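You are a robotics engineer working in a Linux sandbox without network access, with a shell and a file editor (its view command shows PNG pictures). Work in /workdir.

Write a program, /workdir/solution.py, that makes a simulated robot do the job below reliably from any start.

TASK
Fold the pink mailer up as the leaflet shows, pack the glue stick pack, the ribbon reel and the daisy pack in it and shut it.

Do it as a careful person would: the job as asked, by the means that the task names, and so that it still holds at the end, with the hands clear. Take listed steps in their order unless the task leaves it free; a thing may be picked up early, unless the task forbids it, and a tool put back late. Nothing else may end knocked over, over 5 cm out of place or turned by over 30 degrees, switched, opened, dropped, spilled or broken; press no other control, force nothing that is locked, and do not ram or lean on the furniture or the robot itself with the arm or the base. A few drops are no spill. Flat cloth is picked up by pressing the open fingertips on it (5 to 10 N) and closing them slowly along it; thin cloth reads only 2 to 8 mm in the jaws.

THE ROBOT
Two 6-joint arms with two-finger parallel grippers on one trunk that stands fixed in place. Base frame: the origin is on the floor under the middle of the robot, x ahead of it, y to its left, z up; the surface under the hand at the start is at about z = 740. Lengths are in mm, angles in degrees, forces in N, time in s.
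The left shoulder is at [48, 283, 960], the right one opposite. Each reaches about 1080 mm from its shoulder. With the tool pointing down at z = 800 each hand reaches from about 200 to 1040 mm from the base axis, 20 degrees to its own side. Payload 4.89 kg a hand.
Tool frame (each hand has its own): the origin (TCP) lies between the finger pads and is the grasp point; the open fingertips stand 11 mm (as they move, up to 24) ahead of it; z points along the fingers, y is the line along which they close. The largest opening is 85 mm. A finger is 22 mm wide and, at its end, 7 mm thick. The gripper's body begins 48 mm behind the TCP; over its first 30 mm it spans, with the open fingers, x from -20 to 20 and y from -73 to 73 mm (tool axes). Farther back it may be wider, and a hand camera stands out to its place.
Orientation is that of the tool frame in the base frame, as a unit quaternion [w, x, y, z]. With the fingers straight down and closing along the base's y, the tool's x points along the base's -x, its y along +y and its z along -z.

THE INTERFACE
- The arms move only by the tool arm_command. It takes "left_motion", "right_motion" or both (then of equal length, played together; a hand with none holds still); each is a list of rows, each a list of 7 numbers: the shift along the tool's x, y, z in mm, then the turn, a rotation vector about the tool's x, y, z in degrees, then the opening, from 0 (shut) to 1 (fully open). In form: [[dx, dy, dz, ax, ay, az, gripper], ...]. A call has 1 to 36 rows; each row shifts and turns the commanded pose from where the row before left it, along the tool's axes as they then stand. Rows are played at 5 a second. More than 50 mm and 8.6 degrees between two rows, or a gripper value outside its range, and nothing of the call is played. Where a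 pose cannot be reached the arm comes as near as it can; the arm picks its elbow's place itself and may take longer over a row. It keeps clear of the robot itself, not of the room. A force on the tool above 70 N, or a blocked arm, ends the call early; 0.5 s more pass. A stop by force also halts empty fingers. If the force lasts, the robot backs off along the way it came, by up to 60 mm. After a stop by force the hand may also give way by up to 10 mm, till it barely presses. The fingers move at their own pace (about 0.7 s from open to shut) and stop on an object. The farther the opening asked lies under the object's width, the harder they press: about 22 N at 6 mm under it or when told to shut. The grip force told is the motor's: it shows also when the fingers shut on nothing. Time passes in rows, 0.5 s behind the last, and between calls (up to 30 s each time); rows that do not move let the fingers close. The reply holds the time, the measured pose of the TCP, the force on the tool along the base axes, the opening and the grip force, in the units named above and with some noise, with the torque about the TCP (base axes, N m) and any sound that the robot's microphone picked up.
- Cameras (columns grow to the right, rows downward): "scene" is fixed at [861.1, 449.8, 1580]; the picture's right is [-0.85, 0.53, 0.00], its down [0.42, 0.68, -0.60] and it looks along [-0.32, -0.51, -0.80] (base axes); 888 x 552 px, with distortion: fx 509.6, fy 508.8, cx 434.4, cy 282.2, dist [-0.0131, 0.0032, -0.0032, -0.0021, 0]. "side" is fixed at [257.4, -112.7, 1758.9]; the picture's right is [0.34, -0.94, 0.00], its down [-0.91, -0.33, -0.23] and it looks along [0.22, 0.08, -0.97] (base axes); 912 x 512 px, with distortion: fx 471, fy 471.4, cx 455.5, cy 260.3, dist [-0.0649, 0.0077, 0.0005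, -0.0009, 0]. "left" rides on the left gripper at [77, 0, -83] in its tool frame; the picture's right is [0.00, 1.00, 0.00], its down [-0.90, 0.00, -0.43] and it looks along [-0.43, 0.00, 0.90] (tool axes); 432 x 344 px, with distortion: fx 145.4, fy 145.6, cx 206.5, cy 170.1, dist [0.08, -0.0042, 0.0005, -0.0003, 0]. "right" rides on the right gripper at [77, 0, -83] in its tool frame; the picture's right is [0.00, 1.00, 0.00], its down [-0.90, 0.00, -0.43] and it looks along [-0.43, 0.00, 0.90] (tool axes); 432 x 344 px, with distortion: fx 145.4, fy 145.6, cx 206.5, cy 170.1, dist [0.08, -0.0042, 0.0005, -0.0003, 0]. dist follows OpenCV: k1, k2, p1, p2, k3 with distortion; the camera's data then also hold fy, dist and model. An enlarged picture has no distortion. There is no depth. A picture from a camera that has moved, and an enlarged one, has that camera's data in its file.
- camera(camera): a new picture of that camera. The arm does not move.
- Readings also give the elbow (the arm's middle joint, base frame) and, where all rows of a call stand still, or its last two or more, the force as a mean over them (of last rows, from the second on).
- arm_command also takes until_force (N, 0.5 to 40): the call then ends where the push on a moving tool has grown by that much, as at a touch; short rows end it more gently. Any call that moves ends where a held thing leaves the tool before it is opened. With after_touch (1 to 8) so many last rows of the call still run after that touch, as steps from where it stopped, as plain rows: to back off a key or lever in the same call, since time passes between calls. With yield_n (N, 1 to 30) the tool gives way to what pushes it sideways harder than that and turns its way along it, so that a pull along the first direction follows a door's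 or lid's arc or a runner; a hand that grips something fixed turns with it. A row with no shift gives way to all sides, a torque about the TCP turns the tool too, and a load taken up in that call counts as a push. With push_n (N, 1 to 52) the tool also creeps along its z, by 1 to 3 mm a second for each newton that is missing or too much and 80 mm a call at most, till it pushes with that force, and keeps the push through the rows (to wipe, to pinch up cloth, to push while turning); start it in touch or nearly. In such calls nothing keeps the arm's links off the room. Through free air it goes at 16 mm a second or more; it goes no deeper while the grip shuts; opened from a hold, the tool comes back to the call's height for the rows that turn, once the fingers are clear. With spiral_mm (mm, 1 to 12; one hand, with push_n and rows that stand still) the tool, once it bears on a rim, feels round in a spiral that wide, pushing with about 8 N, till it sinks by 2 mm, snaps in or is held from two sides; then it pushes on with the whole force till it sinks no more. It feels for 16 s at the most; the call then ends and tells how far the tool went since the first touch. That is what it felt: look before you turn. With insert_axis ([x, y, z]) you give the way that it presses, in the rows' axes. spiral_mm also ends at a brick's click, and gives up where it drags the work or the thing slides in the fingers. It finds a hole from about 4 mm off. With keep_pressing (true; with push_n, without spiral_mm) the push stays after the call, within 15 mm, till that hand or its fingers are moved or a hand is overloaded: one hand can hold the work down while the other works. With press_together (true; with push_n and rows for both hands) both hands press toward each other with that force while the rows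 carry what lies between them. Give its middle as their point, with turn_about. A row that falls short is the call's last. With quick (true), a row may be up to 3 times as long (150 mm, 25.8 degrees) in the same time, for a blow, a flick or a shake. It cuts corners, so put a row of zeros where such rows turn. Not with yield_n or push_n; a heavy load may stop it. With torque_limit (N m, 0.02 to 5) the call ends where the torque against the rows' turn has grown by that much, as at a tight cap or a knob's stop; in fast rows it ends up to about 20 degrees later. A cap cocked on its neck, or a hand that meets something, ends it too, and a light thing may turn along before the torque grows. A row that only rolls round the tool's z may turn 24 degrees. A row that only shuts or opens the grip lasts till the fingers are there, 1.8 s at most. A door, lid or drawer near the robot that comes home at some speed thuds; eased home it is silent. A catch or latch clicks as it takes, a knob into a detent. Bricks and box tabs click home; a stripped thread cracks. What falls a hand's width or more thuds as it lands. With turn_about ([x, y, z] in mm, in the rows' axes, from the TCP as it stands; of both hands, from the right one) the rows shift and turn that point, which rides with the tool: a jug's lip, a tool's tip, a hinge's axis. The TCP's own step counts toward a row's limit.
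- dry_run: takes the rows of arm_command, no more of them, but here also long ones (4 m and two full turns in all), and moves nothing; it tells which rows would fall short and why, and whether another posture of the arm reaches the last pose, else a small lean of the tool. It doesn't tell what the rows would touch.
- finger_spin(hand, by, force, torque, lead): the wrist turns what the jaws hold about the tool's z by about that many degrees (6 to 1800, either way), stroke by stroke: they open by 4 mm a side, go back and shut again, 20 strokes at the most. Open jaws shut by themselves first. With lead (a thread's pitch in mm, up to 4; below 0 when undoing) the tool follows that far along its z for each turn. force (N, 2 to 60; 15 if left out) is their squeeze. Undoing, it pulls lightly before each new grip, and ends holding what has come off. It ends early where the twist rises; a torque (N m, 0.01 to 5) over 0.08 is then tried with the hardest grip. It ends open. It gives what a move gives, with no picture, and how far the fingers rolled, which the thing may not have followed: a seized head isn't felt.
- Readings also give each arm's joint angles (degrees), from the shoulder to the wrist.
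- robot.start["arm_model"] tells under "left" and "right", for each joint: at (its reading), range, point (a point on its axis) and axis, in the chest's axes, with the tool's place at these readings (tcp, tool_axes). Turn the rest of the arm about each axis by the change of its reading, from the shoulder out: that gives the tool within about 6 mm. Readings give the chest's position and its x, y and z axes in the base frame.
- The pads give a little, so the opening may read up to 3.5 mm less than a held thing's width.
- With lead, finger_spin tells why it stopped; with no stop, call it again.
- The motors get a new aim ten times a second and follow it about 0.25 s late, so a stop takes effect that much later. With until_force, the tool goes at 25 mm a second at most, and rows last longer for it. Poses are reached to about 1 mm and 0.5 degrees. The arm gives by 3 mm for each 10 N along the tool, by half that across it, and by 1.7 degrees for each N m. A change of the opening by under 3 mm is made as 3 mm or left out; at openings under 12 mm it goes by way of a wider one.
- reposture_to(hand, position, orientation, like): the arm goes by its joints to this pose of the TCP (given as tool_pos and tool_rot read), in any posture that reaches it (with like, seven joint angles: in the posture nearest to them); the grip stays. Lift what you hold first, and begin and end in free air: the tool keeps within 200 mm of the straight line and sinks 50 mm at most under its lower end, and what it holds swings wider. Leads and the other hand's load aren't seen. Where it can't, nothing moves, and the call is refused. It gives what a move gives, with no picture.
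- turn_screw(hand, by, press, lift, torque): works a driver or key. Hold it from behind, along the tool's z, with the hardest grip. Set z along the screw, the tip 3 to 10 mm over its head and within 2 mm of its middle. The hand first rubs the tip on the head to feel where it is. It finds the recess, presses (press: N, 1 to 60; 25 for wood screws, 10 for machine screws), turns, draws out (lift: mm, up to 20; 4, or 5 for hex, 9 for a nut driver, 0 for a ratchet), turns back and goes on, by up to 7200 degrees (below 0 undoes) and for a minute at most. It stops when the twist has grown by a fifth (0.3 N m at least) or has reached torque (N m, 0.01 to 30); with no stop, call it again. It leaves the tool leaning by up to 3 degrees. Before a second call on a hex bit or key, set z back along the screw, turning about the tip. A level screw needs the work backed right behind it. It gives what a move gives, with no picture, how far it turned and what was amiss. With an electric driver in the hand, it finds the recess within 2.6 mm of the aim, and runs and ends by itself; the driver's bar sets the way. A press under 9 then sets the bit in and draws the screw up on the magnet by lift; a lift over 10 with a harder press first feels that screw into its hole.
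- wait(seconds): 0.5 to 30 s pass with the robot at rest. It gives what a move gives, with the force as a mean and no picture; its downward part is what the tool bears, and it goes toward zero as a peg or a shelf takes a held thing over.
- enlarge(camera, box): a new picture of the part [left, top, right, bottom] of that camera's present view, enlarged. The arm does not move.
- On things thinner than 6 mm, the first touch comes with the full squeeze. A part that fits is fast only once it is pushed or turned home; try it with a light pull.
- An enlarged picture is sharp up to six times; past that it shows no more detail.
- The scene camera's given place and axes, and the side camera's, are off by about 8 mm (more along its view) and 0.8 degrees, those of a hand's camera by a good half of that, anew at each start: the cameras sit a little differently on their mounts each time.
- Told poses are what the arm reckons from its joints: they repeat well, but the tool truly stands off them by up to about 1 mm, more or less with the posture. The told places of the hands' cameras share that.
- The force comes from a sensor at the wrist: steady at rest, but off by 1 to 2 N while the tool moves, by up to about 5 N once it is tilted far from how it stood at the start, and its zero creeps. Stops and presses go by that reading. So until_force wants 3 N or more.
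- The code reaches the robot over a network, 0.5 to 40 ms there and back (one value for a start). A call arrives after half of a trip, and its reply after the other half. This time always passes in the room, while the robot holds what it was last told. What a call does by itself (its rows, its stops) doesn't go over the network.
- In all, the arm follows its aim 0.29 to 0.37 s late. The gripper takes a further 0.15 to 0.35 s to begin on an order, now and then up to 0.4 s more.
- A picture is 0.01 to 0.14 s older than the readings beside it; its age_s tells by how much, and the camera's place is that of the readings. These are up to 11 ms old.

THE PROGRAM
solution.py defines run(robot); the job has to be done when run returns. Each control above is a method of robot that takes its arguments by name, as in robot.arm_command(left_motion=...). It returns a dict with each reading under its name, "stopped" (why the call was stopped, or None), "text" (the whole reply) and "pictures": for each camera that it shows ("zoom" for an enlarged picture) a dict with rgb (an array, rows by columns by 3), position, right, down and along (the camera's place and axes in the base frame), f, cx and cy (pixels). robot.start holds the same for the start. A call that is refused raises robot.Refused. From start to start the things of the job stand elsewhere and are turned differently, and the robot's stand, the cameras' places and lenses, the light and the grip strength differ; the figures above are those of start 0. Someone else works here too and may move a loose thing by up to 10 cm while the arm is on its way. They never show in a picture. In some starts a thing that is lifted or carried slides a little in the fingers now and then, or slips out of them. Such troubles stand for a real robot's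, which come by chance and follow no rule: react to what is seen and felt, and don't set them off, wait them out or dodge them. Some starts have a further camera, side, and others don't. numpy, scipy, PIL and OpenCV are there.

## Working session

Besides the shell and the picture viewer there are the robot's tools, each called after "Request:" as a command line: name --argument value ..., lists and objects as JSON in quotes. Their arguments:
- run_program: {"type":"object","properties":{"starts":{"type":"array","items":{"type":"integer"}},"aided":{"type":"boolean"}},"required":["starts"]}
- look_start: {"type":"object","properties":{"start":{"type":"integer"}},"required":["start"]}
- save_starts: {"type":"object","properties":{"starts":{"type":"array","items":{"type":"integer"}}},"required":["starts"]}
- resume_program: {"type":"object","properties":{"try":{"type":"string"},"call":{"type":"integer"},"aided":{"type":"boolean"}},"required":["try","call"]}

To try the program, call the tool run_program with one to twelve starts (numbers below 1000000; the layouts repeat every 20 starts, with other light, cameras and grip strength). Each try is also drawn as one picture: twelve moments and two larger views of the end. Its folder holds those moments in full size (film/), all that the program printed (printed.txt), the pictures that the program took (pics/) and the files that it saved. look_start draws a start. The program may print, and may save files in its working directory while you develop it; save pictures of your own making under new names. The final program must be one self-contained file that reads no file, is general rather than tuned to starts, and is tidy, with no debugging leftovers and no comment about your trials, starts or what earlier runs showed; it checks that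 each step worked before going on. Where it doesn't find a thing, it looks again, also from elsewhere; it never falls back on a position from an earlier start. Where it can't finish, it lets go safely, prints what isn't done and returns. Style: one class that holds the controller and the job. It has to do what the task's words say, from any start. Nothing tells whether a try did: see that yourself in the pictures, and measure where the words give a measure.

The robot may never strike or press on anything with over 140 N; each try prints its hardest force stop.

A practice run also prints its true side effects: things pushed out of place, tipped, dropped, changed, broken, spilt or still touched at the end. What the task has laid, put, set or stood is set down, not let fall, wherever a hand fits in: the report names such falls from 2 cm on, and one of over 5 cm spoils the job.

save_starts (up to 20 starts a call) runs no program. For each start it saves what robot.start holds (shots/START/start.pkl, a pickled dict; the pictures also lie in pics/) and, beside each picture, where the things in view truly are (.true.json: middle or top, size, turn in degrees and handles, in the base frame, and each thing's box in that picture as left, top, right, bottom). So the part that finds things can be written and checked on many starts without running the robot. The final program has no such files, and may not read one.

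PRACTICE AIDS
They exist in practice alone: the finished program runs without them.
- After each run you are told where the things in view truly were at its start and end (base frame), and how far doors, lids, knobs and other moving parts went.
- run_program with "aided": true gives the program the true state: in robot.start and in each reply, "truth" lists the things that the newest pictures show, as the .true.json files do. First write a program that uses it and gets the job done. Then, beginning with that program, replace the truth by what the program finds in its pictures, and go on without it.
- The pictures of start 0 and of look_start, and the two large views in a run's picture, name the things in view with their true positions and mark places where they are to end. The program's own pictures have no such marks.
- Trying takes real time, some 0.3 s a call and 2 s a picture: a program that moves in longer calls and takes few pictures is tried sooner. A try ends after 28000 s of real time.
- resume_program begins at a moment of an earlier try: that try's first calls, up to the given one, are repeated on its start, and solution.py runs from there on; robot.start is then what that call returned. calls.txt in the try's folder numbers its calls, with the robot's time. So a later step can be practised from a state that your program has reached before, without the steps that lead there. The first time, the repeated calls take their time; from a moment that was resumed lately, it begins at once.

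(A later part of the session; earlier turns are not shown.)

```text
truly, at the start (base frame, mm): pink mailer middle [525.0, -74.0, 741.0], turned -25.0 degrees; glue stick pack middle [471.0, 274.0, 748.0], turned 81.0 degrees; pink mailer inside top [527.0, -70.0, 743.0], turned -25.0 degrees; ribbon reel middle [449.0, -244.0, 749.0], turned -103.0 degrees; daisy pack middle [652.0, -322.0, 749.0], turned -125.0 degrees; pink mailer tuck flap middle [633.0, 160.0, 741.0], turned to -0.0 degrees (shut 90.0, open 0.0); pink mailer lid middle [598.0, 85.0, 741.0], turned to -0.0 degrees (shut 90.0, open 0.0); pink mailer left lid wing middle [498.0, 131.0, 741.0], turned to 0.0 degrees (shut 90.0, open 0.0); pink mailer right front ear middle [598.0, -202.0, 741.0], turned to -0.0 degrees (shut 90.0, open 0.0); pink mailer right lid wing middle [698.0, 39.0, 741.0], turned to 0.0 degrees (shut 90.0, open 0.0); pink mailer back wall middle [562.0, 6.0, 741.0], turned to -0.0 degrees (shut 90.0, open 0.0); pink mailer left back ear middle [452.0, 55.0, 741.0], turned to 0.0 degrees (shut 90.0, open 0.0); pink mailer right wall top middle [675.0, -143.0, 741.0], turned to 0.0 degrees (shut 90.0, open 0.0); pink mailer front wall middle [488.0, -153.0, 741.0], turned to 0.0 degrees (shut 90.0, open 0.0); pink mailer right inner wall middle [706.0, -157.0, 741.0], turned to 0.0 degrees (shut 90.0, open 0.0); pink mailer right outer wall middle [643.0, -128.0, 741.0], turned to -0.0 degrees (shut 90.0, open 0.0)
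truly, at the end (base frame, mm): pink mailer left wall top middle [580.0, 100.0, 805.0], turned to 89.7 degrees (shut 90.0, open 0.0); pink mailer right wall top middle [584.0, -90.0, 805.0], turned to 89.0 degrees (shut 90.0, open 0.0); pink mailer left outer wall middle [580.0, 104.0, 773.0], turned to 89.6 degrees (shut 90.0, open 0.0); pink mailer left inner wall middle [580.0, 97.0, 774.0], turned to 89.7 degrees (shut 90.0, open 0.0); pink mailer right outer wall middle [584.0, -93.0, 773.0], turned to 89.6 degrees (shut 90.0, open 0.0); pink mailer right inner wall middle [584.0, -86.0, 774.0], turned to 90.3 degrees (shut 90.0, open 0.0); pink mailer right lid wing middle [585.0, -82.0, 779.0], turned to 89.0 degrees (shut 90.0, open 0.0); pink mailer lid middle [582.0, 5.0, 802.0], turned to 91.2 degrees (shut 90.0, open 0.0); pink mailer front wall middle [525.0, 4.0, 773.0], turned to 89.2 degrees (shut 90.0, open 0.0); pink mailer tuck flap middle [528.0, 4.0, 772.0], turned to 88.4 degrees (shut 90.0, open 0.0)
truly, parts that move: pink mailer tuck flap turns from 90 (shut) to 0 (open) degrees: -0 at the start, -1.9 to 126.8 on the way, 88.4 at the end; pink mailer lid turns from 90 (shut) to 0 (open) degrees: -0 at the start, -50.5 to 91.2 on the way, 91.2 at the end; pink mailer left lid wing turns from 90 (shut) to 0 (open) degrees: 0 at the start, 0 to 97.3 on the way, 89 at the end; pink mailer right front ear turns from 90 (shut) to 0 (open) degrees: -0 at the start, -0 to 159.7 on the way, 89.5 at the end; pink mailer right lid wing turns from 90 (shut) to 0 (open) degrees: 0 at the start, -6.2 to 94.3 on the way, 89 at the end; pink mailer back wall turns from 90 (shut) to 0 (open) degrees: -0 at the start, -0.2 to 155.1 on the way, 91.2 at the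 end; pink mailer left back ear turns from 90 (shut) to 0 (open) degrees: 0 at the start, -55.3 to 154.1 on the way, 89.5 at the end; pink mailer right wall top turns from 90 (shut) to 0 (open) degrees: 0 at the start, 0 to 99.6 on the way, 89 at the end
The mailer is folded, packed and shut.

start 507: the program ran to its end; ended at 458 s after 222 calls; force stops 0; side effects: none; picture: runs/069_start507/film.png
truly, at the start (base frame, mm): pink mailer middle [736.0, -194.0, 741.0], turned -6.0 degrees; glue stick pack middle [640.0, 143.0, 748.0], turned 139.0 degrees; pink mailer inside top [737.0, -190.0, 743.0], turned -6.0 degrees; ribbon reel middle [617.0, -401.0, 749.0], turned -20.0 degrees; daisy pack middle [757.0, -413.0, 749.0], turned -13.0 degrees; pink mailer left front ear middle [607.0, -267.0, 741.0], turned to -0.0 degrees (shut 90.0, open 0.0); pink mailer left lid wing middle [646.0, -8.0, 741.0], turned to 0.0 degrees (shut 90.0, open 0.0); pink mailer left inner wall middle [538.0, -172.0, 741.0], turned to 0.0 degrees (shut 90.0, open 0.0); pink mailer left wall top middle [572.0, -176.0, 741.0], turned to -0.0 degrees (shut 90.0, open 0.0); pink mailer left outer wall middle [607.0, -180.0, 741.0], turned to -0.0 degrees (shut 90.0, open 0.0); pink mailer left back ear middle [627.0, -95.0, 741.0], turned to 0.0 degrees (shut 90.0, open 0.0); pink mailer front wall middle [727.0, -281.0, 741.0], turned to 0.0 degrees (shut 90.0, open 0.0); pink mailer lid middle [756.0, -21.0, 741.0], turned to -0.0 degrees (shut 90.0, open 0.0); pink mailer tuck flap middle [765.0, 61.0, 741.0], turned to -0.0 degrees (shut 90.0, open 0.0); pink mailer back wall middle [746.0, -107.0, 741.0], turned to -0.0 degrees (shut 90.0, open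 0.0); pink mailer right lid wing middle [865.0, -33.0, 741.0], turned to 0.0 degrees (shut 90.0, open 0.0)
truly, at the end (base frame, mm): pink mailer middle [609.0, -1.0, 741.0], turned -89.0 degrees; glue stick pack middle [756.0, 249.0, 748.0], turned 139.0 degrees; pink mailer inside top [613.0, -1.0, 743.0], turned -89.0 degrees; ribbon reel middle [615.0, -455.0, 749.0], turned -20.0 degrees; daisy pack middle [757.0, -413.0, 749.0], turned -13.0 degrees; pink mailer left lid wing middle [667.0, 110.0, 860.0], turned to 0.0 degrees (shut 90.0, open 0.0); pink mailer right lid wing middle [671.0, -110.0, 860.0], turned to -4.9 degrees (shut 90.0, open 0.0); pink mailer left wall top middle [608.0, 95.0, 805.0], turned to 82.0 degrees (shut 90.0, open 0.0); pink mailer right wall top middle [611.0, -96.0, 805.0], turned to 81.7 degrees (shut 90.0, open 0.0); pink mailer right front ear middle [579.0, -96.0, 772.0], turned to 89.5 degrees (shut 90.0, open 0.0); pink mailer left outer wall middle [608.0, 98.0, 773.0], turned to 89.6 degrees (shut 90.0, open 0.0); pink mailer right outer wall middle [611.0, -99.0, 773.0], turned to 89.6 degrees (shut 90.0, open 0.0); pink mailer left inner wall middle [608.0, 91.0, 774.0], turned to 97.3 degrees (shut 90.0, open 0.0); pink mailer right inner wall middle [611.0, -92.0, 774.0], turned to 97.5 degrees (shut 90.0, open 0.0); pink mailer right back ear middle [642.0, -95.0, 772.0], turned to 89.5 degrees (shut 90.0, open 0.0); pink mailer tuck flap middle [670.0, 0.0, 942.0], turned to -1.1 degrees (shut 90.0, open 0.0)
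truly, parts that move: pink mailer left front ear turns from 90 (shut) to 0 (open) degrees: -0 at the start, -0 to 164.1 on the way, 89.5 at the end; pink mailer left lid wing turns from 90 (shut) to 0 (open) degrees: 0 at the start, 0 to 0 on the way, 0 at the end; pink mailer left inner wall turns from 90 (shut) to 0 (open) degrees: 0 at the start, 0 to 109.6 on the way, 97.3 at the end; pink mailer left wall top turns from 90 (shut) to 0 (open) degrees: -0 at the start, -0 to 97.1 on the way, 82 at the end; pink mailer left outer wall turns from 90 (shut) to 0 (open) degrees: -0 at the start, -0 to 90.5 on the way, 89.6 at the end; pink mailer left back ear turns from 90 (shut) to 0 (open) degrees: 0 at the start, -55.5 to 159.6 on the way, 89.5 at the end; pink mailer front wall turns from 90 (shut) to 0 (open) degrees: 0 at the start, 0 to 91.2 on the way, 89.3 at the end; pink mailer lid turns from 90 (shut) to 0 (open) degrees: -0 at the start, -11.1 to 7.1 on the way, -0.1 at the end
Trouble: the mailer slipped from the fingers
Trouble: the mailer does not look as it should
Trouble: the mailer does not look as it should
Trouble: the mailer does not look as it should
Stopped: too many attempts failed. Not done: the walls' tops, the tuck flap, packing the glue stick pack, packing the ribbon reel, packing the daisy pack, shutting the lid.

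start 509: the program ran to its end; ended at 554 s after 305 calls; force stops 0; side effects: none; picture: runs/069_start509/film.png
truly, at the start (base frame, mm): pink mailer middle [716.0, 31.0, 741.0], turned 99.0 degrees; glue stick pack middle [545.0, 285.0, 748.0], turned -11.0 degrees; pink mailer inside top [712.0, 30.0, 743.0], turned 99.0 degrees; ribbon reel middle [520.0, -181.0, 749.0], turned 65.0 degrees; daisy pack middle [711.0, -318.0, 749.0], turned -34.0 degrees; pink mailer right back ear middle [612.0, 136.0, 741.0], turned to 0.0 degrees (shut 90.0, open 0.0); pink mailer right lid wing middle [526.0, 112.0, 741.0], turned to 0.0 degrees (shut 90.0, open 0.0); pink mailer right inner wall middle [685.0, 227.0, 741.0], turned to 0.0 degrees (shut 90.0, open 0.0); pink mailer right wall top middle [690.0, 194.0, 741.0], turned to 0.0 degrees (shut 90.0, open 0.0); pink mailer right outer wall middle [696.0, 159.0, 741.0], turned to -0.0 degrees (shut 90.0, open 0.0); pink mailer back wall middle [629.0, 17.0, 741.0], turned to -0.0 degrees (shut 90.0, open 0.0); pink mailer lid middle [544.0, 3.0, 741.0], turned to -0.0 degrees (shut 90.0, open 0.0); pink mailer right front ear middle [783.0, 163.0, 741.0], turned to -0.0 degrees (shut 90.0, open 0.0); pink mailer left inner wall middle [748.0, -166.0, 741.0], turned to 0.0 degrees (shut 90.0, open 0.0); pink mailer tuck flap middle [462.0, -10.0, 741.0], turned to -0.0 degrees (shut 90.0, open 0.0); pink mailer left wall top middle [742.0, -132.0, 741.0], turned to 0.0 degrees (shut 90.0, open 0.0)
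truly, at the end (base frame, mm): pink mailer right wall top middle [597.0, -100.0, 805.0], turned to 89.8 degrees (shut 90.0, open 0.0); pink mailer left wall top middle [595.0, 90.0, 804.0], turned to 91.7 degrees (shut 90.0, open 0.0); pink mailer right outer wall middle [597.0, -104.0, 773.0], turned to 89.6 degrees (shut 90.0, open 0.0); pink mailer right inner wall middle [597.0, -96.0, 774.0], turned to 89.6 degrees (shut 90.0, open 0.0); pink mailer left outer wall middle [595.0, 94.0, 773.0], turned to 89.6 degrees (shut 90.0, open 0.0); pink mailer left inner wall middle [596.0, 86.0, 773.0], turned to 87.6 degrees (shut 90.0, open 0.0); pink mailer left lid wing middle [596.0, 82.0, 779.0], turned to 89.0 degrees (shut 90.0, open 0.0); pink mailer front wall middle [539.0, -5.0, 773.0], turned to 89.2 degrees (shut 90.0, open 0.0); pink mailer tuck flap middle [542.0, -5.0, 772.0], turned to 88.4 degrees (shut 90.0, open 0.0); pink mailer lid middle [596.0, -5.0, 802.0], turned to 91.2 degrees (shut 90.0, open 0.0)
truly, parts that move: pink mailer right back ear turns from 90 (shut) to 0 (open) degrees: 0 at the start, -56.8 to 160.1 on the way, 89.5 at the end; pink mailer right lid wing turns from 90 (shut) to 0 (open) degrees: 0 at the start, -0.2 to 95.4 on the way, 89 at the end; pink mailer right inner wall turns from 90 (shut) to 0 (open) degrees: 0 at the start, 0 to 109.8 on the way, 89.6 at the end; pink mailer right wall top turns from 90 (shut) to 0 (open) degrees: 0 at the start, 0 to 99.2 on the way, 89.8 at the end; pink mailer right outer wall turns from 90 (shut) to 0 (open) degrees: -0 at the start, -0.9 to 90.4 on the way, 89.6 at the end; pink mailer back wall turns from 90 (shut) to 0 (open) degrees: -0 at the start, -0.2 to 155.5 on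 the way, 91.2 at the end; pink mailer lid turns from 90 (shut) to 0 (open) degrees: -0 at the start, -51.2 to 91.2 on the way, 91.2 at the end; pink mailer right front ear turns from 90 (shut) to 0 (open) degrees: -0 at the start, -0 to 161.2 on the way, 89.5 at the end
The mailer is folded, packed and shut.

start 511: the program ran to its end; ended at 606 s after 313 calls; force stops 0; side effects: none; picture: runs/069_start511/film.png
truly, at the start (base frame, mm): pink mailer middle [476.0, -42.0, 741.0], turned -75.0 degrees; glue stick pack middle [611.0, 252.0, 748.0], turned -122.0 degrees; pink mailer inside top [480.0, -41.0, 743.0], turned -75.0 degrees; ribbon reel middle [659.0, -211.0, 749.0], turned 132.0 degrees; daisy pack middle [559.0, -356.0, 749.0], turned 24.0 degrees; pink mailer left lid wing middle [616.0, 110.0, 741.0], turned to 0.0 degrees (shut 90.0, open 0.0); pink mailer left back ear middle [528.0, 96.0, 741.0], turned to 0.0 degrees (shut 90.0, open 0.0); pink mailer lid middle [644.0, 3.0, 741.0], turned to -0.0 degrees (shut 90.0, open 0.0); pink mailer left wall top middle [433.0, 117.0, 741.0], turned to 0.0 degrees (shut 90.0, open 0.0); pink mailer left outer wall middle [442.0, 83.0, 741.0], turned to -0.0 degrees (shut 90.0, open 0.0); pink mailer left inner wall middle [424.0, 150.0, 741.0], turned to 0.0 degrees (shut 90.0, open 0.0); pink mailer back wall middle [561.0, -19.0, 741.0], turned to -0.0 degrees (shut 90.0, open 0.0); pink mailer tuck flap middle [724.0, 25.0, 741.0], turned to -0.0 degrees (shut 90.0, open 0.0); pink mailer right inner wall middle [528.0, -234.0, 741.0], turned to 0.0 degrees (shut 90.0, open 0.0); pink mailer right wall top middle [519.0, -201.0, 741.0], turned to 0.0 degrees (shut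 90.0, open 0.0); pink mailer right back ear middle [591.0, -135.0, 741.0], turned to 0.0 degrees (shut 90.0, open 0.0)
truly, at the end (base frame, mm): pink mailer right wall top middle [598.0, -97.0, 805.0], turned to 88.7 degrees (shut 90.0, open 0.0); pink mailer left wall top middle [601.0, 94.0, 804.0], turned to 91.4 degrees (shut 90.0, open 0.0); pink mailer right outer wall middle [598.0, -100.0, 773.0], turned to 89.6 degrees (shut 90.0, open 0.0); pink mailer left outer wall middle [601.0, 97.0, 773.0], turned to 89.6 degrees (shut 90.0, open 0.0); pink mailer right inner wall middle [598.0, -93.0, 774.0], turned to 90.6 degrees (shut 90.0, open 0.0); pink mailer right lid wing middle [599.0, -89.0, 779.0], turned to 89.0 degrees (shut 90.0, open 0.0); pink mailer left inner wall middle [601.0, 90.0, 773.0], turned to 87.9 degrees (shut 90.0, open 0.0)
truly, parts that move: pink mailer left lid wing turns from 90 (shut) to 0 (open) degrees: 0 at the start, 0 to 96 on the way, 89 at the end; pink mailer left back ear turns from 90 (shut) to 0 (open) degrees: 0 at the start, -56.3 to 160.3 on the way, 89.5 at the end; pink mailer lid turns from 90 (shut) to 0 (open) degrees: -0 at the start, -49.3 to 91.4 on the way, 91.4 at the end; pink mailer left wall top turns from 90 (shut) to 0 (open) degrees: 0 at the start, 0 to 98.8 on the way, 91.4 at the end; pink mailer left outer wall turns from 90 (shut) to 0 (open) degrees: -0 at the start, -1 to 90.4 on the way, 89.6 at the end; pink mailer left inner wall turns from 90 (shut) to 0 (open) degrees: 0 at the start, 0 to 111.2 on the way, 87.9 at the end; pink mailer back wall turns from 90 (shut) to 0 (open) degrees: -0 at the start, -0.3 to 155.4 on the way, 91 at the end; pink mailer tuck flap turns from 90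 (shut) to 0 (open) degrees: -0 at the start, -2.1 to 125.5 on the way, 88.2 at the end
The mailer is folded, packed and shut.

start 513: the program ran to its end; ended at 631 s after 353 calls; force stops 0; side effects: none; picture: runs/069_start513/film.png
truly, at the start (base frame, mm): pink mailer middle [528.0, 73.0, 741.0], turned -73.0 degrees; glue stick pack middle [628.0, 407.0, 748.0], turned -49.0 degrees; pink mailer inside top [532.0, 74.0, 743.0], turned -73.0 degrees; ribbon reel middle [659.0, -320.0, 749.0], turned -141.0 degrees; daisy pack middle [807.0, -140.0, 749.0], turned 93.0 degrees; pink mailer left lid wing middle [662.0, 231.0, 741.0], turned to 0.0 degrees (shut 90.0, open 0.0); pink mailer left back ear middle [575.0, 214.0, 741.0], turned to 0.0 degrees (shut 90.0, open 0.0); pink mailer left inner wall middle [469.0, 263.0, 741.0], turned to 0.0 degrees (shut 90.0, open 0.0); pink mailer left wall top middle [479.0, 230.0, 741.0], turned to 0.0 degrees (shut 90.0, open 0.0); pink mailer right inner wall middle [588.0, -117.0, 741.0], turned to 0.0 degrees (shut 90.0, open 0.0); pink mailer left outer wall middle [489.0, 197.0, 741.0], turned to -0.0 degrees (shut 90.0, open 0.0); pink mailer right wall top middle [577.0, -84.0, 741.0], turned to 0.0 degrees (shut 90.0, open 0.0); pink mailer right front ear middle [481.0, -67.0, 741.0], turned to -0.0 degrees (shut 90.0, open 0.0); pink mailer lid middle [695.0, 125.0, 741.0], turned to -0.0 degrees (shut 90.0, open 0.0); pink mailer right outer wall middle [567.0, -51.0, 741.0], turned to -0.0 degrees (shut 90.0, open 0.0); pink mailer tuck flap middle [774.0, 150.0, 741.0], turned to -0.0 degrees (shut 90.0, open 0.0)
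truly, at the end (base frame, mm): pink mailer left wall top middle [596.0, 98.0, 805.0], turned to 90.3 degrees (shut 90.0, open 0.0); pink mailer right wall top middle [594.0, -92.0, 804.0], turned to 91.7 degrees (shut 90.0, open 0.0); pink mailer left outer wall middle [596.0, 101.0, 773.0], turned to 89.6 degrees (shut 90.0, open 0.0); pink mailer right outer wall middle [594.0, -96.0, 773.0], turned to 89.6 degrees (shut 90.0, open 0.0); pink mailer left inner wall middle [596.0, 94.0, 773.0], turned to 89.0 degrees (shut 90.0, open 0.0); pink mailer left lid wing middle [597.0, 90.0, 779.0], turned to 89.0 degrees (shut 90.0, open 0.0); pink mailer right inner wall middle [594.0, -88.0, 773.0], turned to 87.6 degrees (shut 90.0, open 0.0); pink mailer right lid wing middle [595.0, -84.0, 779.0], turned to 89.0 degrees (shut 90.0, open 0.0); pink mailer front wall middle [538.0, 3.0, 773.0], turned to 89.2 degrees (shut 90.0, open 0.0); pink mailer tuck flap middle [541.0, 3.0, 772.0], turned to 88.4 degrees (shut 90.0, open 0.0)
truly, parts that move: pink mailer left lid wing turns from 90 (shut) to 0 (open) degrees: 0 at the start, 0 to 95.6 on the way, 89 at the end; pink mailer left back ear turns from 90 (shut) to 0 (open) degrees: 0 at the start, -56.2 to 158.8 on the way, 89.5 at the end; pink mailer left inner wall turns from 90 (shut) to 0 (open) degrees: 0 at the start, 0 to 110.7 on the way, 89 at the end; pink mailer left wall top turns from 90 (shut) to 0 (open) degrees: 0 at the start, 0 to 98.4 on the way, 90.3 at the end; pink mailer right inner wall turns from 90 (shut) to 0 (open) degrees: 0 at the start, 0 to 105.9 on the way, 87.6 at the end; pink mailer left outer wall turns from 90 (shut) to 0 (open) degrees: -0 at the start, -0.7 to 90.5 on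 the way, 89.6 at the end; pink mailer right wall top turns from 90 (shut) to 0 (open) degrees: 0 at the start, 0 to 99.5 on the way, 91.7 at the end; pink mailer right front ear turns from 90 (shut) to 0 (open) degrees: -0 at the start, -0 to 166 on the way, 89.5 at the end
Trouble: the ribbon reel slipped from the fingers
The mailer is folded, packed and shut.

start 515: the program ran to its end; ended at 563 s after 301 calls; force stops 0; side effects: none; picture: runs/069_start515/film.png
truly, at the start (base frame, mm): pink mailer middle [609.0, -27.0, 741.0], turned 121.0 degrees; glue stick pack middle [594.0, 276.0, 748.0], turned 127.0 degrees; pink mailer inside top [605.0, -29.0, 743.0], turned 121.0 degrees; ribbon reel middle [604.0, -444.0, 749.0], turned 118.0 degrees; daisy pack middle [651.0, -303.0, 749.0], turned 98.0 degrees; pink mailer right outer wall middle [542.0, 85.0, 741.0], turned to -0.0 degrees (shut 90.0, open 0.0); pink mailer right wall top middle [524.0, 115.0, 741.0], turned to 0.0 degrees (shut 90.0, open 0.0); pink mailer right inner wall middle [507.0, 144.0, 741.0], turned to 0.0 degrees (shut 90.0, open 0.0); pink mailer right front ear middle [622.0, 120.0, 741.0], turned to -0.0 degrees (shut 90.0, open 0.0); pink mailer right back ear middle [473.0, 32.0, 741.0], turned to 0.0 degrees (shut 90.0, open 0.0); pink mailer front wall middle [684.0, 18.0, 741.0], turned to 0.0 degrees (shut 90.0, open 0.0); pink mailer back wall middle [533.0, -72.0, 741.0], turned to -0.0 degrees (shut 90.0, open 0.0); pink mailer right lid wing middle [402.0, -22.0, 741.0], turned to 0.0 degrees (shut 90.0, open 0.0); pink mailer left inner wall middle [711.0, -198.0, 741.0], turned to 0.0 degrees (shut 90.0, open 0.0); pink mailer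 left lid wing middle [515.0, -211.0, 741.0], turned to 0.0 degrees (shut 90.0, open 0.0); pink mailer left back ear middle [596.0, -174.0, 741.0], turned to 0.0 degrees (shut 90.0, open 0.0)
truly, at the end (base frame, mm): pink mailer left wall top middle [595.0, 99.0, 805.0], turned to 88.9 degrees (shut 90.0, open 0.0); pink mailer right wall top middle [597.0, -92.0, 805.0], turned to 88.6 degrees (shut 90.0, open 0.0); pink mailer left outer wall middle [595.0, 102.0, 773.0], turned to 89.6 degrees (shut 90.0, open 0.0); pink mailer left inner wall middle [595.0, 95.0, 774.0], turned to 90.5 degrees (shut 90.0, open 0.0); pink mailer left lid wing middle [596.0, 91.0, 779.0], turned to 89.0 degrees (shut 90.0, open 0.0); pink mailer right outer wall middle [597.0, -95.0, 773.0], turned to 89.6 degrees (shut 90.0, open 0.0); pink mailer right inner wall middle [597.0, -88.0, 774.0], turned to 90.8 degrees (shut 90.0, open 0.0); pink mailer right lid wing middle [598.0, -84.0, 779.0], turned to 89.0 degrees (shut 90.0, open 0.0); pink mailer front wall middle [539.0, 3.0, 773.0], turned to 89.3 degrees (shut 90.0, open 0.0); pink mailer lid middle [596.0, 4.0, 802.0], turned to 91.4 degrees (shut 90.0, open 0.0)
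truly, parts that move: pink mailer right outer wall turns from 90 (shut) to 0 (open) degrees: -0 at the start, -0.8 to 90.4 on the way, 89.6 at the end; pink mailer right wall top turns from 90 (shut) to 0 (open) degrees: 0 at the start, 0 to 99 on the way, 88.6 at the end; pink mailer right inner wall turns from 90 (shut) to 0 (open) degrees: 0 at the start, 0 to 111 on the way, 90.8 at the end; pink mailer right front ear turns from 90 (shut) to 0 (open) degrees: -0 at the start, -0 to 163.6 on the way, 89.5 at the end; pink mailer right back ear turns from 90 (shut) to 0 (open) degrees: 0 at the start, -55.3 to 158.8 on the way, 89.5 at the end; pink mailer front wall turns from 90 (shut) to 0 (open) degrees: 0 at the start, 0 to 90.4 on the way, 89.3 at the end; pink mailer back wall turns from 90 (shut) to 0 (open) degrees: -0 at the start, -0.2 to 155.1 on the way, 91 at the end; pink mailer right lid wing turns from 90 (shut) to 0 (open) degrees: 0 at the start, 0 to 97.2 on the way, 89 at the end
The mailer is folded, packed and shut.

start 516: the program ran to its end; ended at 545 s after 287 calls; force stops 0; side effects: none; picture: runs/069_start516/film.png
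truly, at the start (base frame, mm): pink mailer middle [491.0, -43.0, 741.0], turned -107.0 degrees; glue stick pack middle [477.0, 254.0, 748.0], turned -17.0 degrees; pink mailer inside top [495.0, -44.0, 743.0], turned -107.0 degrees; ribbon reel middle [429.0, -322.0, 749.0], turned -149.0 degrees; daisy pack middle [660.0, -398.0, 749.0], turned 12.0 degrees; pink mailer left inner wall middle [548.0, 148.0, 741.0], turned to 0.0 degrees (shut 90.0, open 0.0); pink mailer left wall top middle [539.0, 115.0, 741.0], turned to 0.0 degrees (shut 90.0, open 0.0); pink mailer left outer wall middle [528.0, 81.0, 741.0], turned to -0.0 degrees (shut 90.0, open 0.0); pink mailer left back ear middle [609.0, 47.0, 741.0], turned to 0.0 degrees (shut 90.0, open 0.0); pink mailer left front ear middle [443.0, 97.0, 741.0], turned to -0.0 degrees (shut 90.0, open 0.0); pink mailer left lid wing middle [690.0, 12.0, 741.0], turned to 0.0 degrees (shut 90.0, open 0.0); pink mailer back wall middle [575.0, -68.0, 741.0], turned to -0.0 degrees (shut 90.0, open 0.0); pink mailer front wall middle [407.0, -18.0, 741.0], turned to 0.0 degrees (shut 90.0, open 0.0); pink mailer lid middle [658.0, -93.0, 741.0], turned to -0.0 degrees (shut 90.0, open 0.0); pink mailer tuck flap middle [737.0, -117.0, 741.0], turned to -0.0 degrees (shut 90.0, open 0.0); pink mailer right back ear middle [539.0, -183.0, 741.0], turned to 0.0 degrees (shut 90.0, open 0.0)
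truly, at the end (base frame, mm): pink mailer middle [593.0, 1.0, 741.0], turned -89.0 degrees; pink mailer left wall top middle [593.0, 96.0, 805.0], turned to 90.0 degrees (shut 90.0, open 0.0); pink mailer right wall top middle [594.0, -94.0, 804.0], turned to 93.2 degrees (shut 90.0, open 0.0); pink mailer left outer wall middle [592.0, 99.0, 773.0], turned to 89.6 degrees (shut 90.0, open 0.0); pink mailer right outer wall middle [594.0, -98.0, 773.0], turned to 89.6 degrees (shut 90.0, open 0.0); pink mailer left inner wall middle [593.0, 92.0, 774.0], turned to 89.4 degrees (shut 90.0, open 0.0); pink mailer right lid wing middle [595.0, -86.0, 779.0], turned to 89.0 degrees (shut 90.0, open 0.0); pink mailer right inner wall middle [594.0, -90.0, 773.0], turned to 86.2 degrees (shut 90.0, open 0.0)
truly, parts that move: pink mailer left inner wall turns from 90 (shut) to 0 (open) degrees: 0 at the start, 0 to 111.2 on the way, 89.4 at the end; pink mailer left wall top turns from 90 (shut) to 0 (open) degrees: 0 at the start, 0 to 99.7 on the way, 90 at the end; pink mailer left outer wall turns from 90 (shut) to 0 (open) degrees: -0 at the start, -0 to 90.4 on the way, 89.6 at the end; pink mailer left back ear turns from 90 (shut) to 0 (open) degrees: 0 at the start, -55.2 to 160.3 on the way, 89.5 at the end; pink mailer left front ear turns from 90 (shut) to 0 (open) degrees: -0 at the start, -0 to 160.9 on the way, 89.5 at the end; pink mailer left lid wing turns from 90 (shut) to 0 (open) degrees: 0 at the start, -5.3 to 93.9 on the way, 89 at the end; pink mailer back wall turns from 90 (shut) to 0 (open) degrees: -0 at the start, -0.2 to 155 on the way, 91.2 at the end; pink mailer front wall turns from 90 (shut) to 0 (open) degrees: 0 at the start, 0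 to 90 on the way, 89.2 at the end
The mailer is folded, packed and shut.

start 518: the program ran to its end; ended at 579 s after 318 calls; force stops 0; side effects: none; picture: runs/069_start518/film.png
truly, at the start (base frame, mm): pink mailer middle [673.0, 109.0, 741.0], turned 24.0 degrees; glue stick pack middle [554.0, 516.0, 748.0], turned -17.0 degrees; pink mailer inside top [671.0, 112.0, 743.0], turned 24.0 degrees; ribbon reel middle [574.0, -320.0, 749.0], turned -141.0 degrees; daisy pack middle [609.0, -175.0, 749.0], turned 130.0 degrees; pink mailer tuck flap middle [568.0, 344.0, 741.0], turned to -0.0 degrees (shut 90.0, open 0.0); pink mailer lid middle [601.0, 268.0, 741.0], turned to -0.0 degrees (shut 90.0, open 0.0); pink mailer left lid wing middle [501.0, 223.0, 741.0], turned to 0.0 degrees (shut 90.0, open 0.0); pink mailer right lid wing middle [702.0, 313.0, 741.0], turned to 0.0 degrees (shut 90.0, open 0.0); pink mailer back wall middle [637.0, 189.0, 741.0], turned to -0.0 degrees (shut 90.0, open 0.0); pink mailer left back ear middle [528.0, 139.0, 741.0], turned to 0.0 degrees (shut 90.0, open 0.0); pink mailer right back ear middle [747.0, 237.0, 741.0], turned to 0.0 degrees (shut 90.0, open 0.0); pink mailer left front ear middle [599.0, -19.0, 741.0], turned to -0.0 degrees (shut 90.0, open 0.0); pink mailer left inner wall middle [491.0, 27.0, 741.0], turned to 0.0 degrees (shut 90.0, open 0.0); pink mailer left outer wall middle [554.0, 56.0, 741.0], turned to -0.0 degrees (shut 90.0, open 0.0); pink mailer left wall top middle [522.0, 41.0, 741.0], turned to -0.0 degrees (shut 90.0, open 0.0)
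truly, at the end (base frame, mm): pink mailer left wall top middle [597.0, 100.0, 805.0], turned to 89.8 degrees (shut 90.0, open 0.0); pink mailer right wall top middle [598.0, -91.0, 804.0], turned to 91.7 degrees (shut 90.0, open 0.0); pink mailer left outer wall middle [597.0, 103.0, 773.0], turned to 89.6 degrees (shut 90.0, open 0.0); pink mailer left inner wall middle [597.0, 96.0, 774.0], turned to 89.5 degrees (shut 90.0, open 0.0); pink mailer right outer wall middle [599.0, -94.0, 773.0], turned to 89.6 degrees (shut 90.0, open 0.0); pink mailer right inner wall middle [598.0, -87.0, 773.0], turned to 87.6 degrees (shut 90.0, open 0.0); pink mailer front wall middle [541.0, 4.0, 773.0], turned to 89.3 degrees (shut 90.0, open 0.0); pink mailer lid middle [598.0, 4.0, 802.0], turned to 91.4 degrees (shut 90.0, open 0.0)
truly, parts that move: pink mailer tuck flap turns from 90 (shut) to 0 (open) degrees: -0 at the start, -2.1 to 121.6 on the way, 88.2 at the end; pink mailer lid turns from 90 (shut) to 0 (open) degrees: -0 at the start, -50.3 to 91.4 on the way, 91.4 at the end; pink mailer left lid wing turns from 90 (shut) to 0 (open) degrees: 0 at the start, -0.1 to 97 on the way, 89 at the end; pink mailer right lid wing turns from 90 (shut) to 0 (open) degrees: 0 at the start, -4.7 to 94.5 on the way, 89 at the end; pink mailer back wall turns from 90 (shut) to 0 (open) degrees: -0 at the start, -0.2 to 155.6 on the way, 91 at the end; pink mailer left back ear turns from 90 (shut) to 0 (open) degrees: 0 at the start, -57.2 to 159.4 on the way, 89.5 at the end; pink mailer right back ear turns from 90 (shut) to 0 (open) degrees: 0 at the start, -57.2 to 158 on the way, 89.5 at the end; pink mailer left front ear turns from 90 (shut) to 0 (open) degrees: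 -0 at the start, -0 to 162.7 on the way, 89.5 at the end
The mailer is folded, packed and shut.

start 519: the program ran to its end; ended at 576 s after 313 calls; force stops 0; side effects: none; picture: runs/069_start519/film.png
truly, at the start (base frame, mm): pink mailer middle [677.0, 47.0, 741.0], turned -72.0 degrees; glue stick pack middle [687.0, 349.0, 748.0], turned 138.0 degrees; pink mailer inside top [681.0, 48.0, 743.0], turned -72.0 degrees; ribbon reel middle [729.0, -264.0, 749.0], turned 59.0 degrees; daisy pack middle [937.0, -144.0, 749.0], turned 165.0 degrees; pink mailer right front ear middle [632.0, -95.0, 741.0], turned to -0.0 degrees (shut 90.0, open 0.0); pink mailer left inner wall middle [614.0, 236.0, 741.0], turned to 0.0 degrees (shut 90.0, open 0.0); pink mailer left back ear middle [721.0, 188.0, 741.0], turned to 0.0 degrees (shut 90.0, open 0.0); pink mailer front wall middle [594.0, 19.0, 741.0], turned to 0.0 degrees (shut 90.0, open 0.0); pink mailer left wall top middle [625.0, 203.0, 741.0], turned to 0.0 degrees (shut 90.0, open 0.0); pink mailer right wall top middle [729.0, -110.0, 741.0], turned to 0.0 degrees (shut 90.0, open 0.0); pink mailer right outer wall middle [718.0, -77.0, 741.0], turned to -0.0 degrees (shut 90.0, open 0.0); pink mailer right inner wall middle [740.0, -142.0, 741.0], turned to 0.0 degrees (shut 90.0, open 0.0); pink mailer left outer wall middle [636.0, 170.0, 741.0], turned to -0.0 degrees (shut 90.0, open 0.0); pink mailer left lid wing middle [808.0, 206.0, 741.0], turned to 0.0 degrees (shut 90.0, open 0.0); pink mailer left front ear middle [557.0, 133.0, 741.0], turned to -0.0 degrees (shut 90.0, open 0.0)
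truly, at the end (base frame, mm): pink mailer left wall top middle [604.0, 99.0, 805.0], turned to 87.6 degrees (shut 90.0, open 0.0); pink mailer right wall top middle [604.0, -92.0, 804.0], turned to 91.4 degrees (shut 90.0, open 0.0); pink mailer left outer wall middle [604.0, 102.0, 773.0], turned to 89.6 degrees (shut 90.0, open 0.0); pink mailer left inner wall middle [604.0, 95.0, 774.0], turned to 91.7 degrees (shut 90.0, open 0.0); pink mailer right outer wall middle [604.0, -95.0, 773.0], turned to 89.6 degrees (shut 90.0, open 0.0); pink mailer right inner wall middle [604.0, -88.0, 773.0], turned to 88.0 degrees (shut 90.0, open 0.0); pink mailer right lid wing middle [606.0, -84.0, 779.0], turned to 89.0 degrees (shut 90.0, open 0.0)
truly, parts that move: pink mailer right front ear turns from 90 (shut) to 0 (open) degrees: -0 at the start, -0 to 161.7 on the way, 89.5 at the end; pink mailer left inner wall turns from 90 (shut) to 0 (open) degrees: 0 at the start, 0 to 110.4 on the way, 91.7 at the end; pink mailer left back ear turns from 90 (shut) to 0 (open) degrees: 0 at the start, -55.5 to 159.2 on the way, 89.5 at the end; pink mailer front wall turns from 90 (shut) to 0 (open) degrees: 0 at the start, 0 to 89.8 on the way, 89.3 at the end; pink mailer left wall top turns from 90 (shut) to 0 (open) degrees: 0 at the start, 0 to 98.7 on the way, 87.6 at the end; pink mailer right wall top turns from 90 (shut) to 0 (open) degrees: 0 at the start, 0 to 99.6 on the way, 91.4 at the end; pink mailer right outer wall turns from 90 (shut) to 0 (open) degrees: -0 at the start, -0 to 90.4 on the way, 89.6 at the end; pink mailer right inner wall turns from 90 (shut) to 0 (open) degrees: 0 at the start, 0 to 110 on the way, 88 at the end
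The mailer is folded, packed and shut.
```

```bash
cd /workdir && ls && wc -l src/*.py && cat build.sh && ls runs/069_start507 runs/069_start507/pics | head -80 && cat runs/069_start507/printed.txt
```

```text
__pycache__
arms.py
build.sh
d1.txt
d2.txt
dry.py
dry2.py
dry3.py
ed.py
exp.py
expdrag.txt
expdrop.txt
expslip.txt
last.sh
layouts.json
lib.py
m.png
m_056_start251.png
m_063_start246.png
mk.sh
mkres.py
model.py
mont.py
o1.png
o2.png
o3.png
old_solution_exp.py
old_steps.py
pics
runs
shots
sm.sh
solution.py
solution_066.py
src
src_044
src_049
src_056
src_063
src_065
src_066
start0
steps.py
t1.py
t2.pkl
t2.py
t3.py
t4.py
t5.pkl
t5.py
t6.py
t7.py
tmp.png
tools.py
v
vt.py
  222 src/a_geo.py
  199 src/b_vis.py
   71 src/c_goods.py
  153 src/d_ctl.py
  843 src/e_job.py
    4 src/f_run.py
   18 src/x_collect.py
   19 src/x_res.py
   85 src/z_dev.py
 1614 total
#!/bin/bash
# build.sh final | dev [extra]
cd /workdir/src
if [ "$1" = final ]; then cat a_geo.py b_vis.py c_goods.py d_ctl.py e_job.py f_run.py > ../solution.py
else cat a_geo.py b_vis.py $(ls c_goods.py 2>/dev/null) d_ctl.py $(ls e_job.py 2>/dev/null) z_dev.py ${2:-f_run.py} > ../solution.py; fi
cd ..; python3 -m py_compile solution.py && wc -l solution.py
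runs/069_start507:
calls.txt
film
film.png
pics
printed.txt
solution.py

runs/069_start507/pics:
000_left.json
000_left.png
000_right.json
000_right.png
000_scene.json
000_scene.png
000_side.json
000_side.png
003_scene.json
003_scene.png
004_right.json
004_right.png
005_left.json
005_left.png
006_side.json
006_side.png
008_scene.json
008_scene.png
009_right.json
009_right.png
010_left.json
010_left.png
011_side.json
011_side.png
015_right.json
015_right.png
017_right.json
017_right.png
032_left.json
032_left.png
035_left.json
035_left.png
049_scene.json
049_scene.png
050_right.json
050_right.png
051_left.json
051_left.png
052_side.json
052_side.png
057_scene.json
057_scene.png
058_right.json
058_right.png
059_left.json
059_left.png
060_side.json
060_side.png
080_scene.json
080_scene.png
081_right.json
081_right.png
082_left.json
082_left.png
083_side.json
083_side.png
099_scene.json
099_scene.png
100_right.json
100_right.png
101_left.json
101_left.png
102_side.json
102_side.png
120_scene.json
120_scene.png
121_right.json
121_right.png
122_left.json
122_left.png
123_side.json
Trouble: the mailer slipped from the fingers
Trouble: the mailer does not look as it should
Trouble: the mailer does not look as it should
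Trouble: the mailer does not look as it should
Stopped: too many attempts failed. Not done: the walls' tops, the tuck flap, packing the glue stick pack, packing the ribbon reel, packing the daisy pack, shutting the lid.
```

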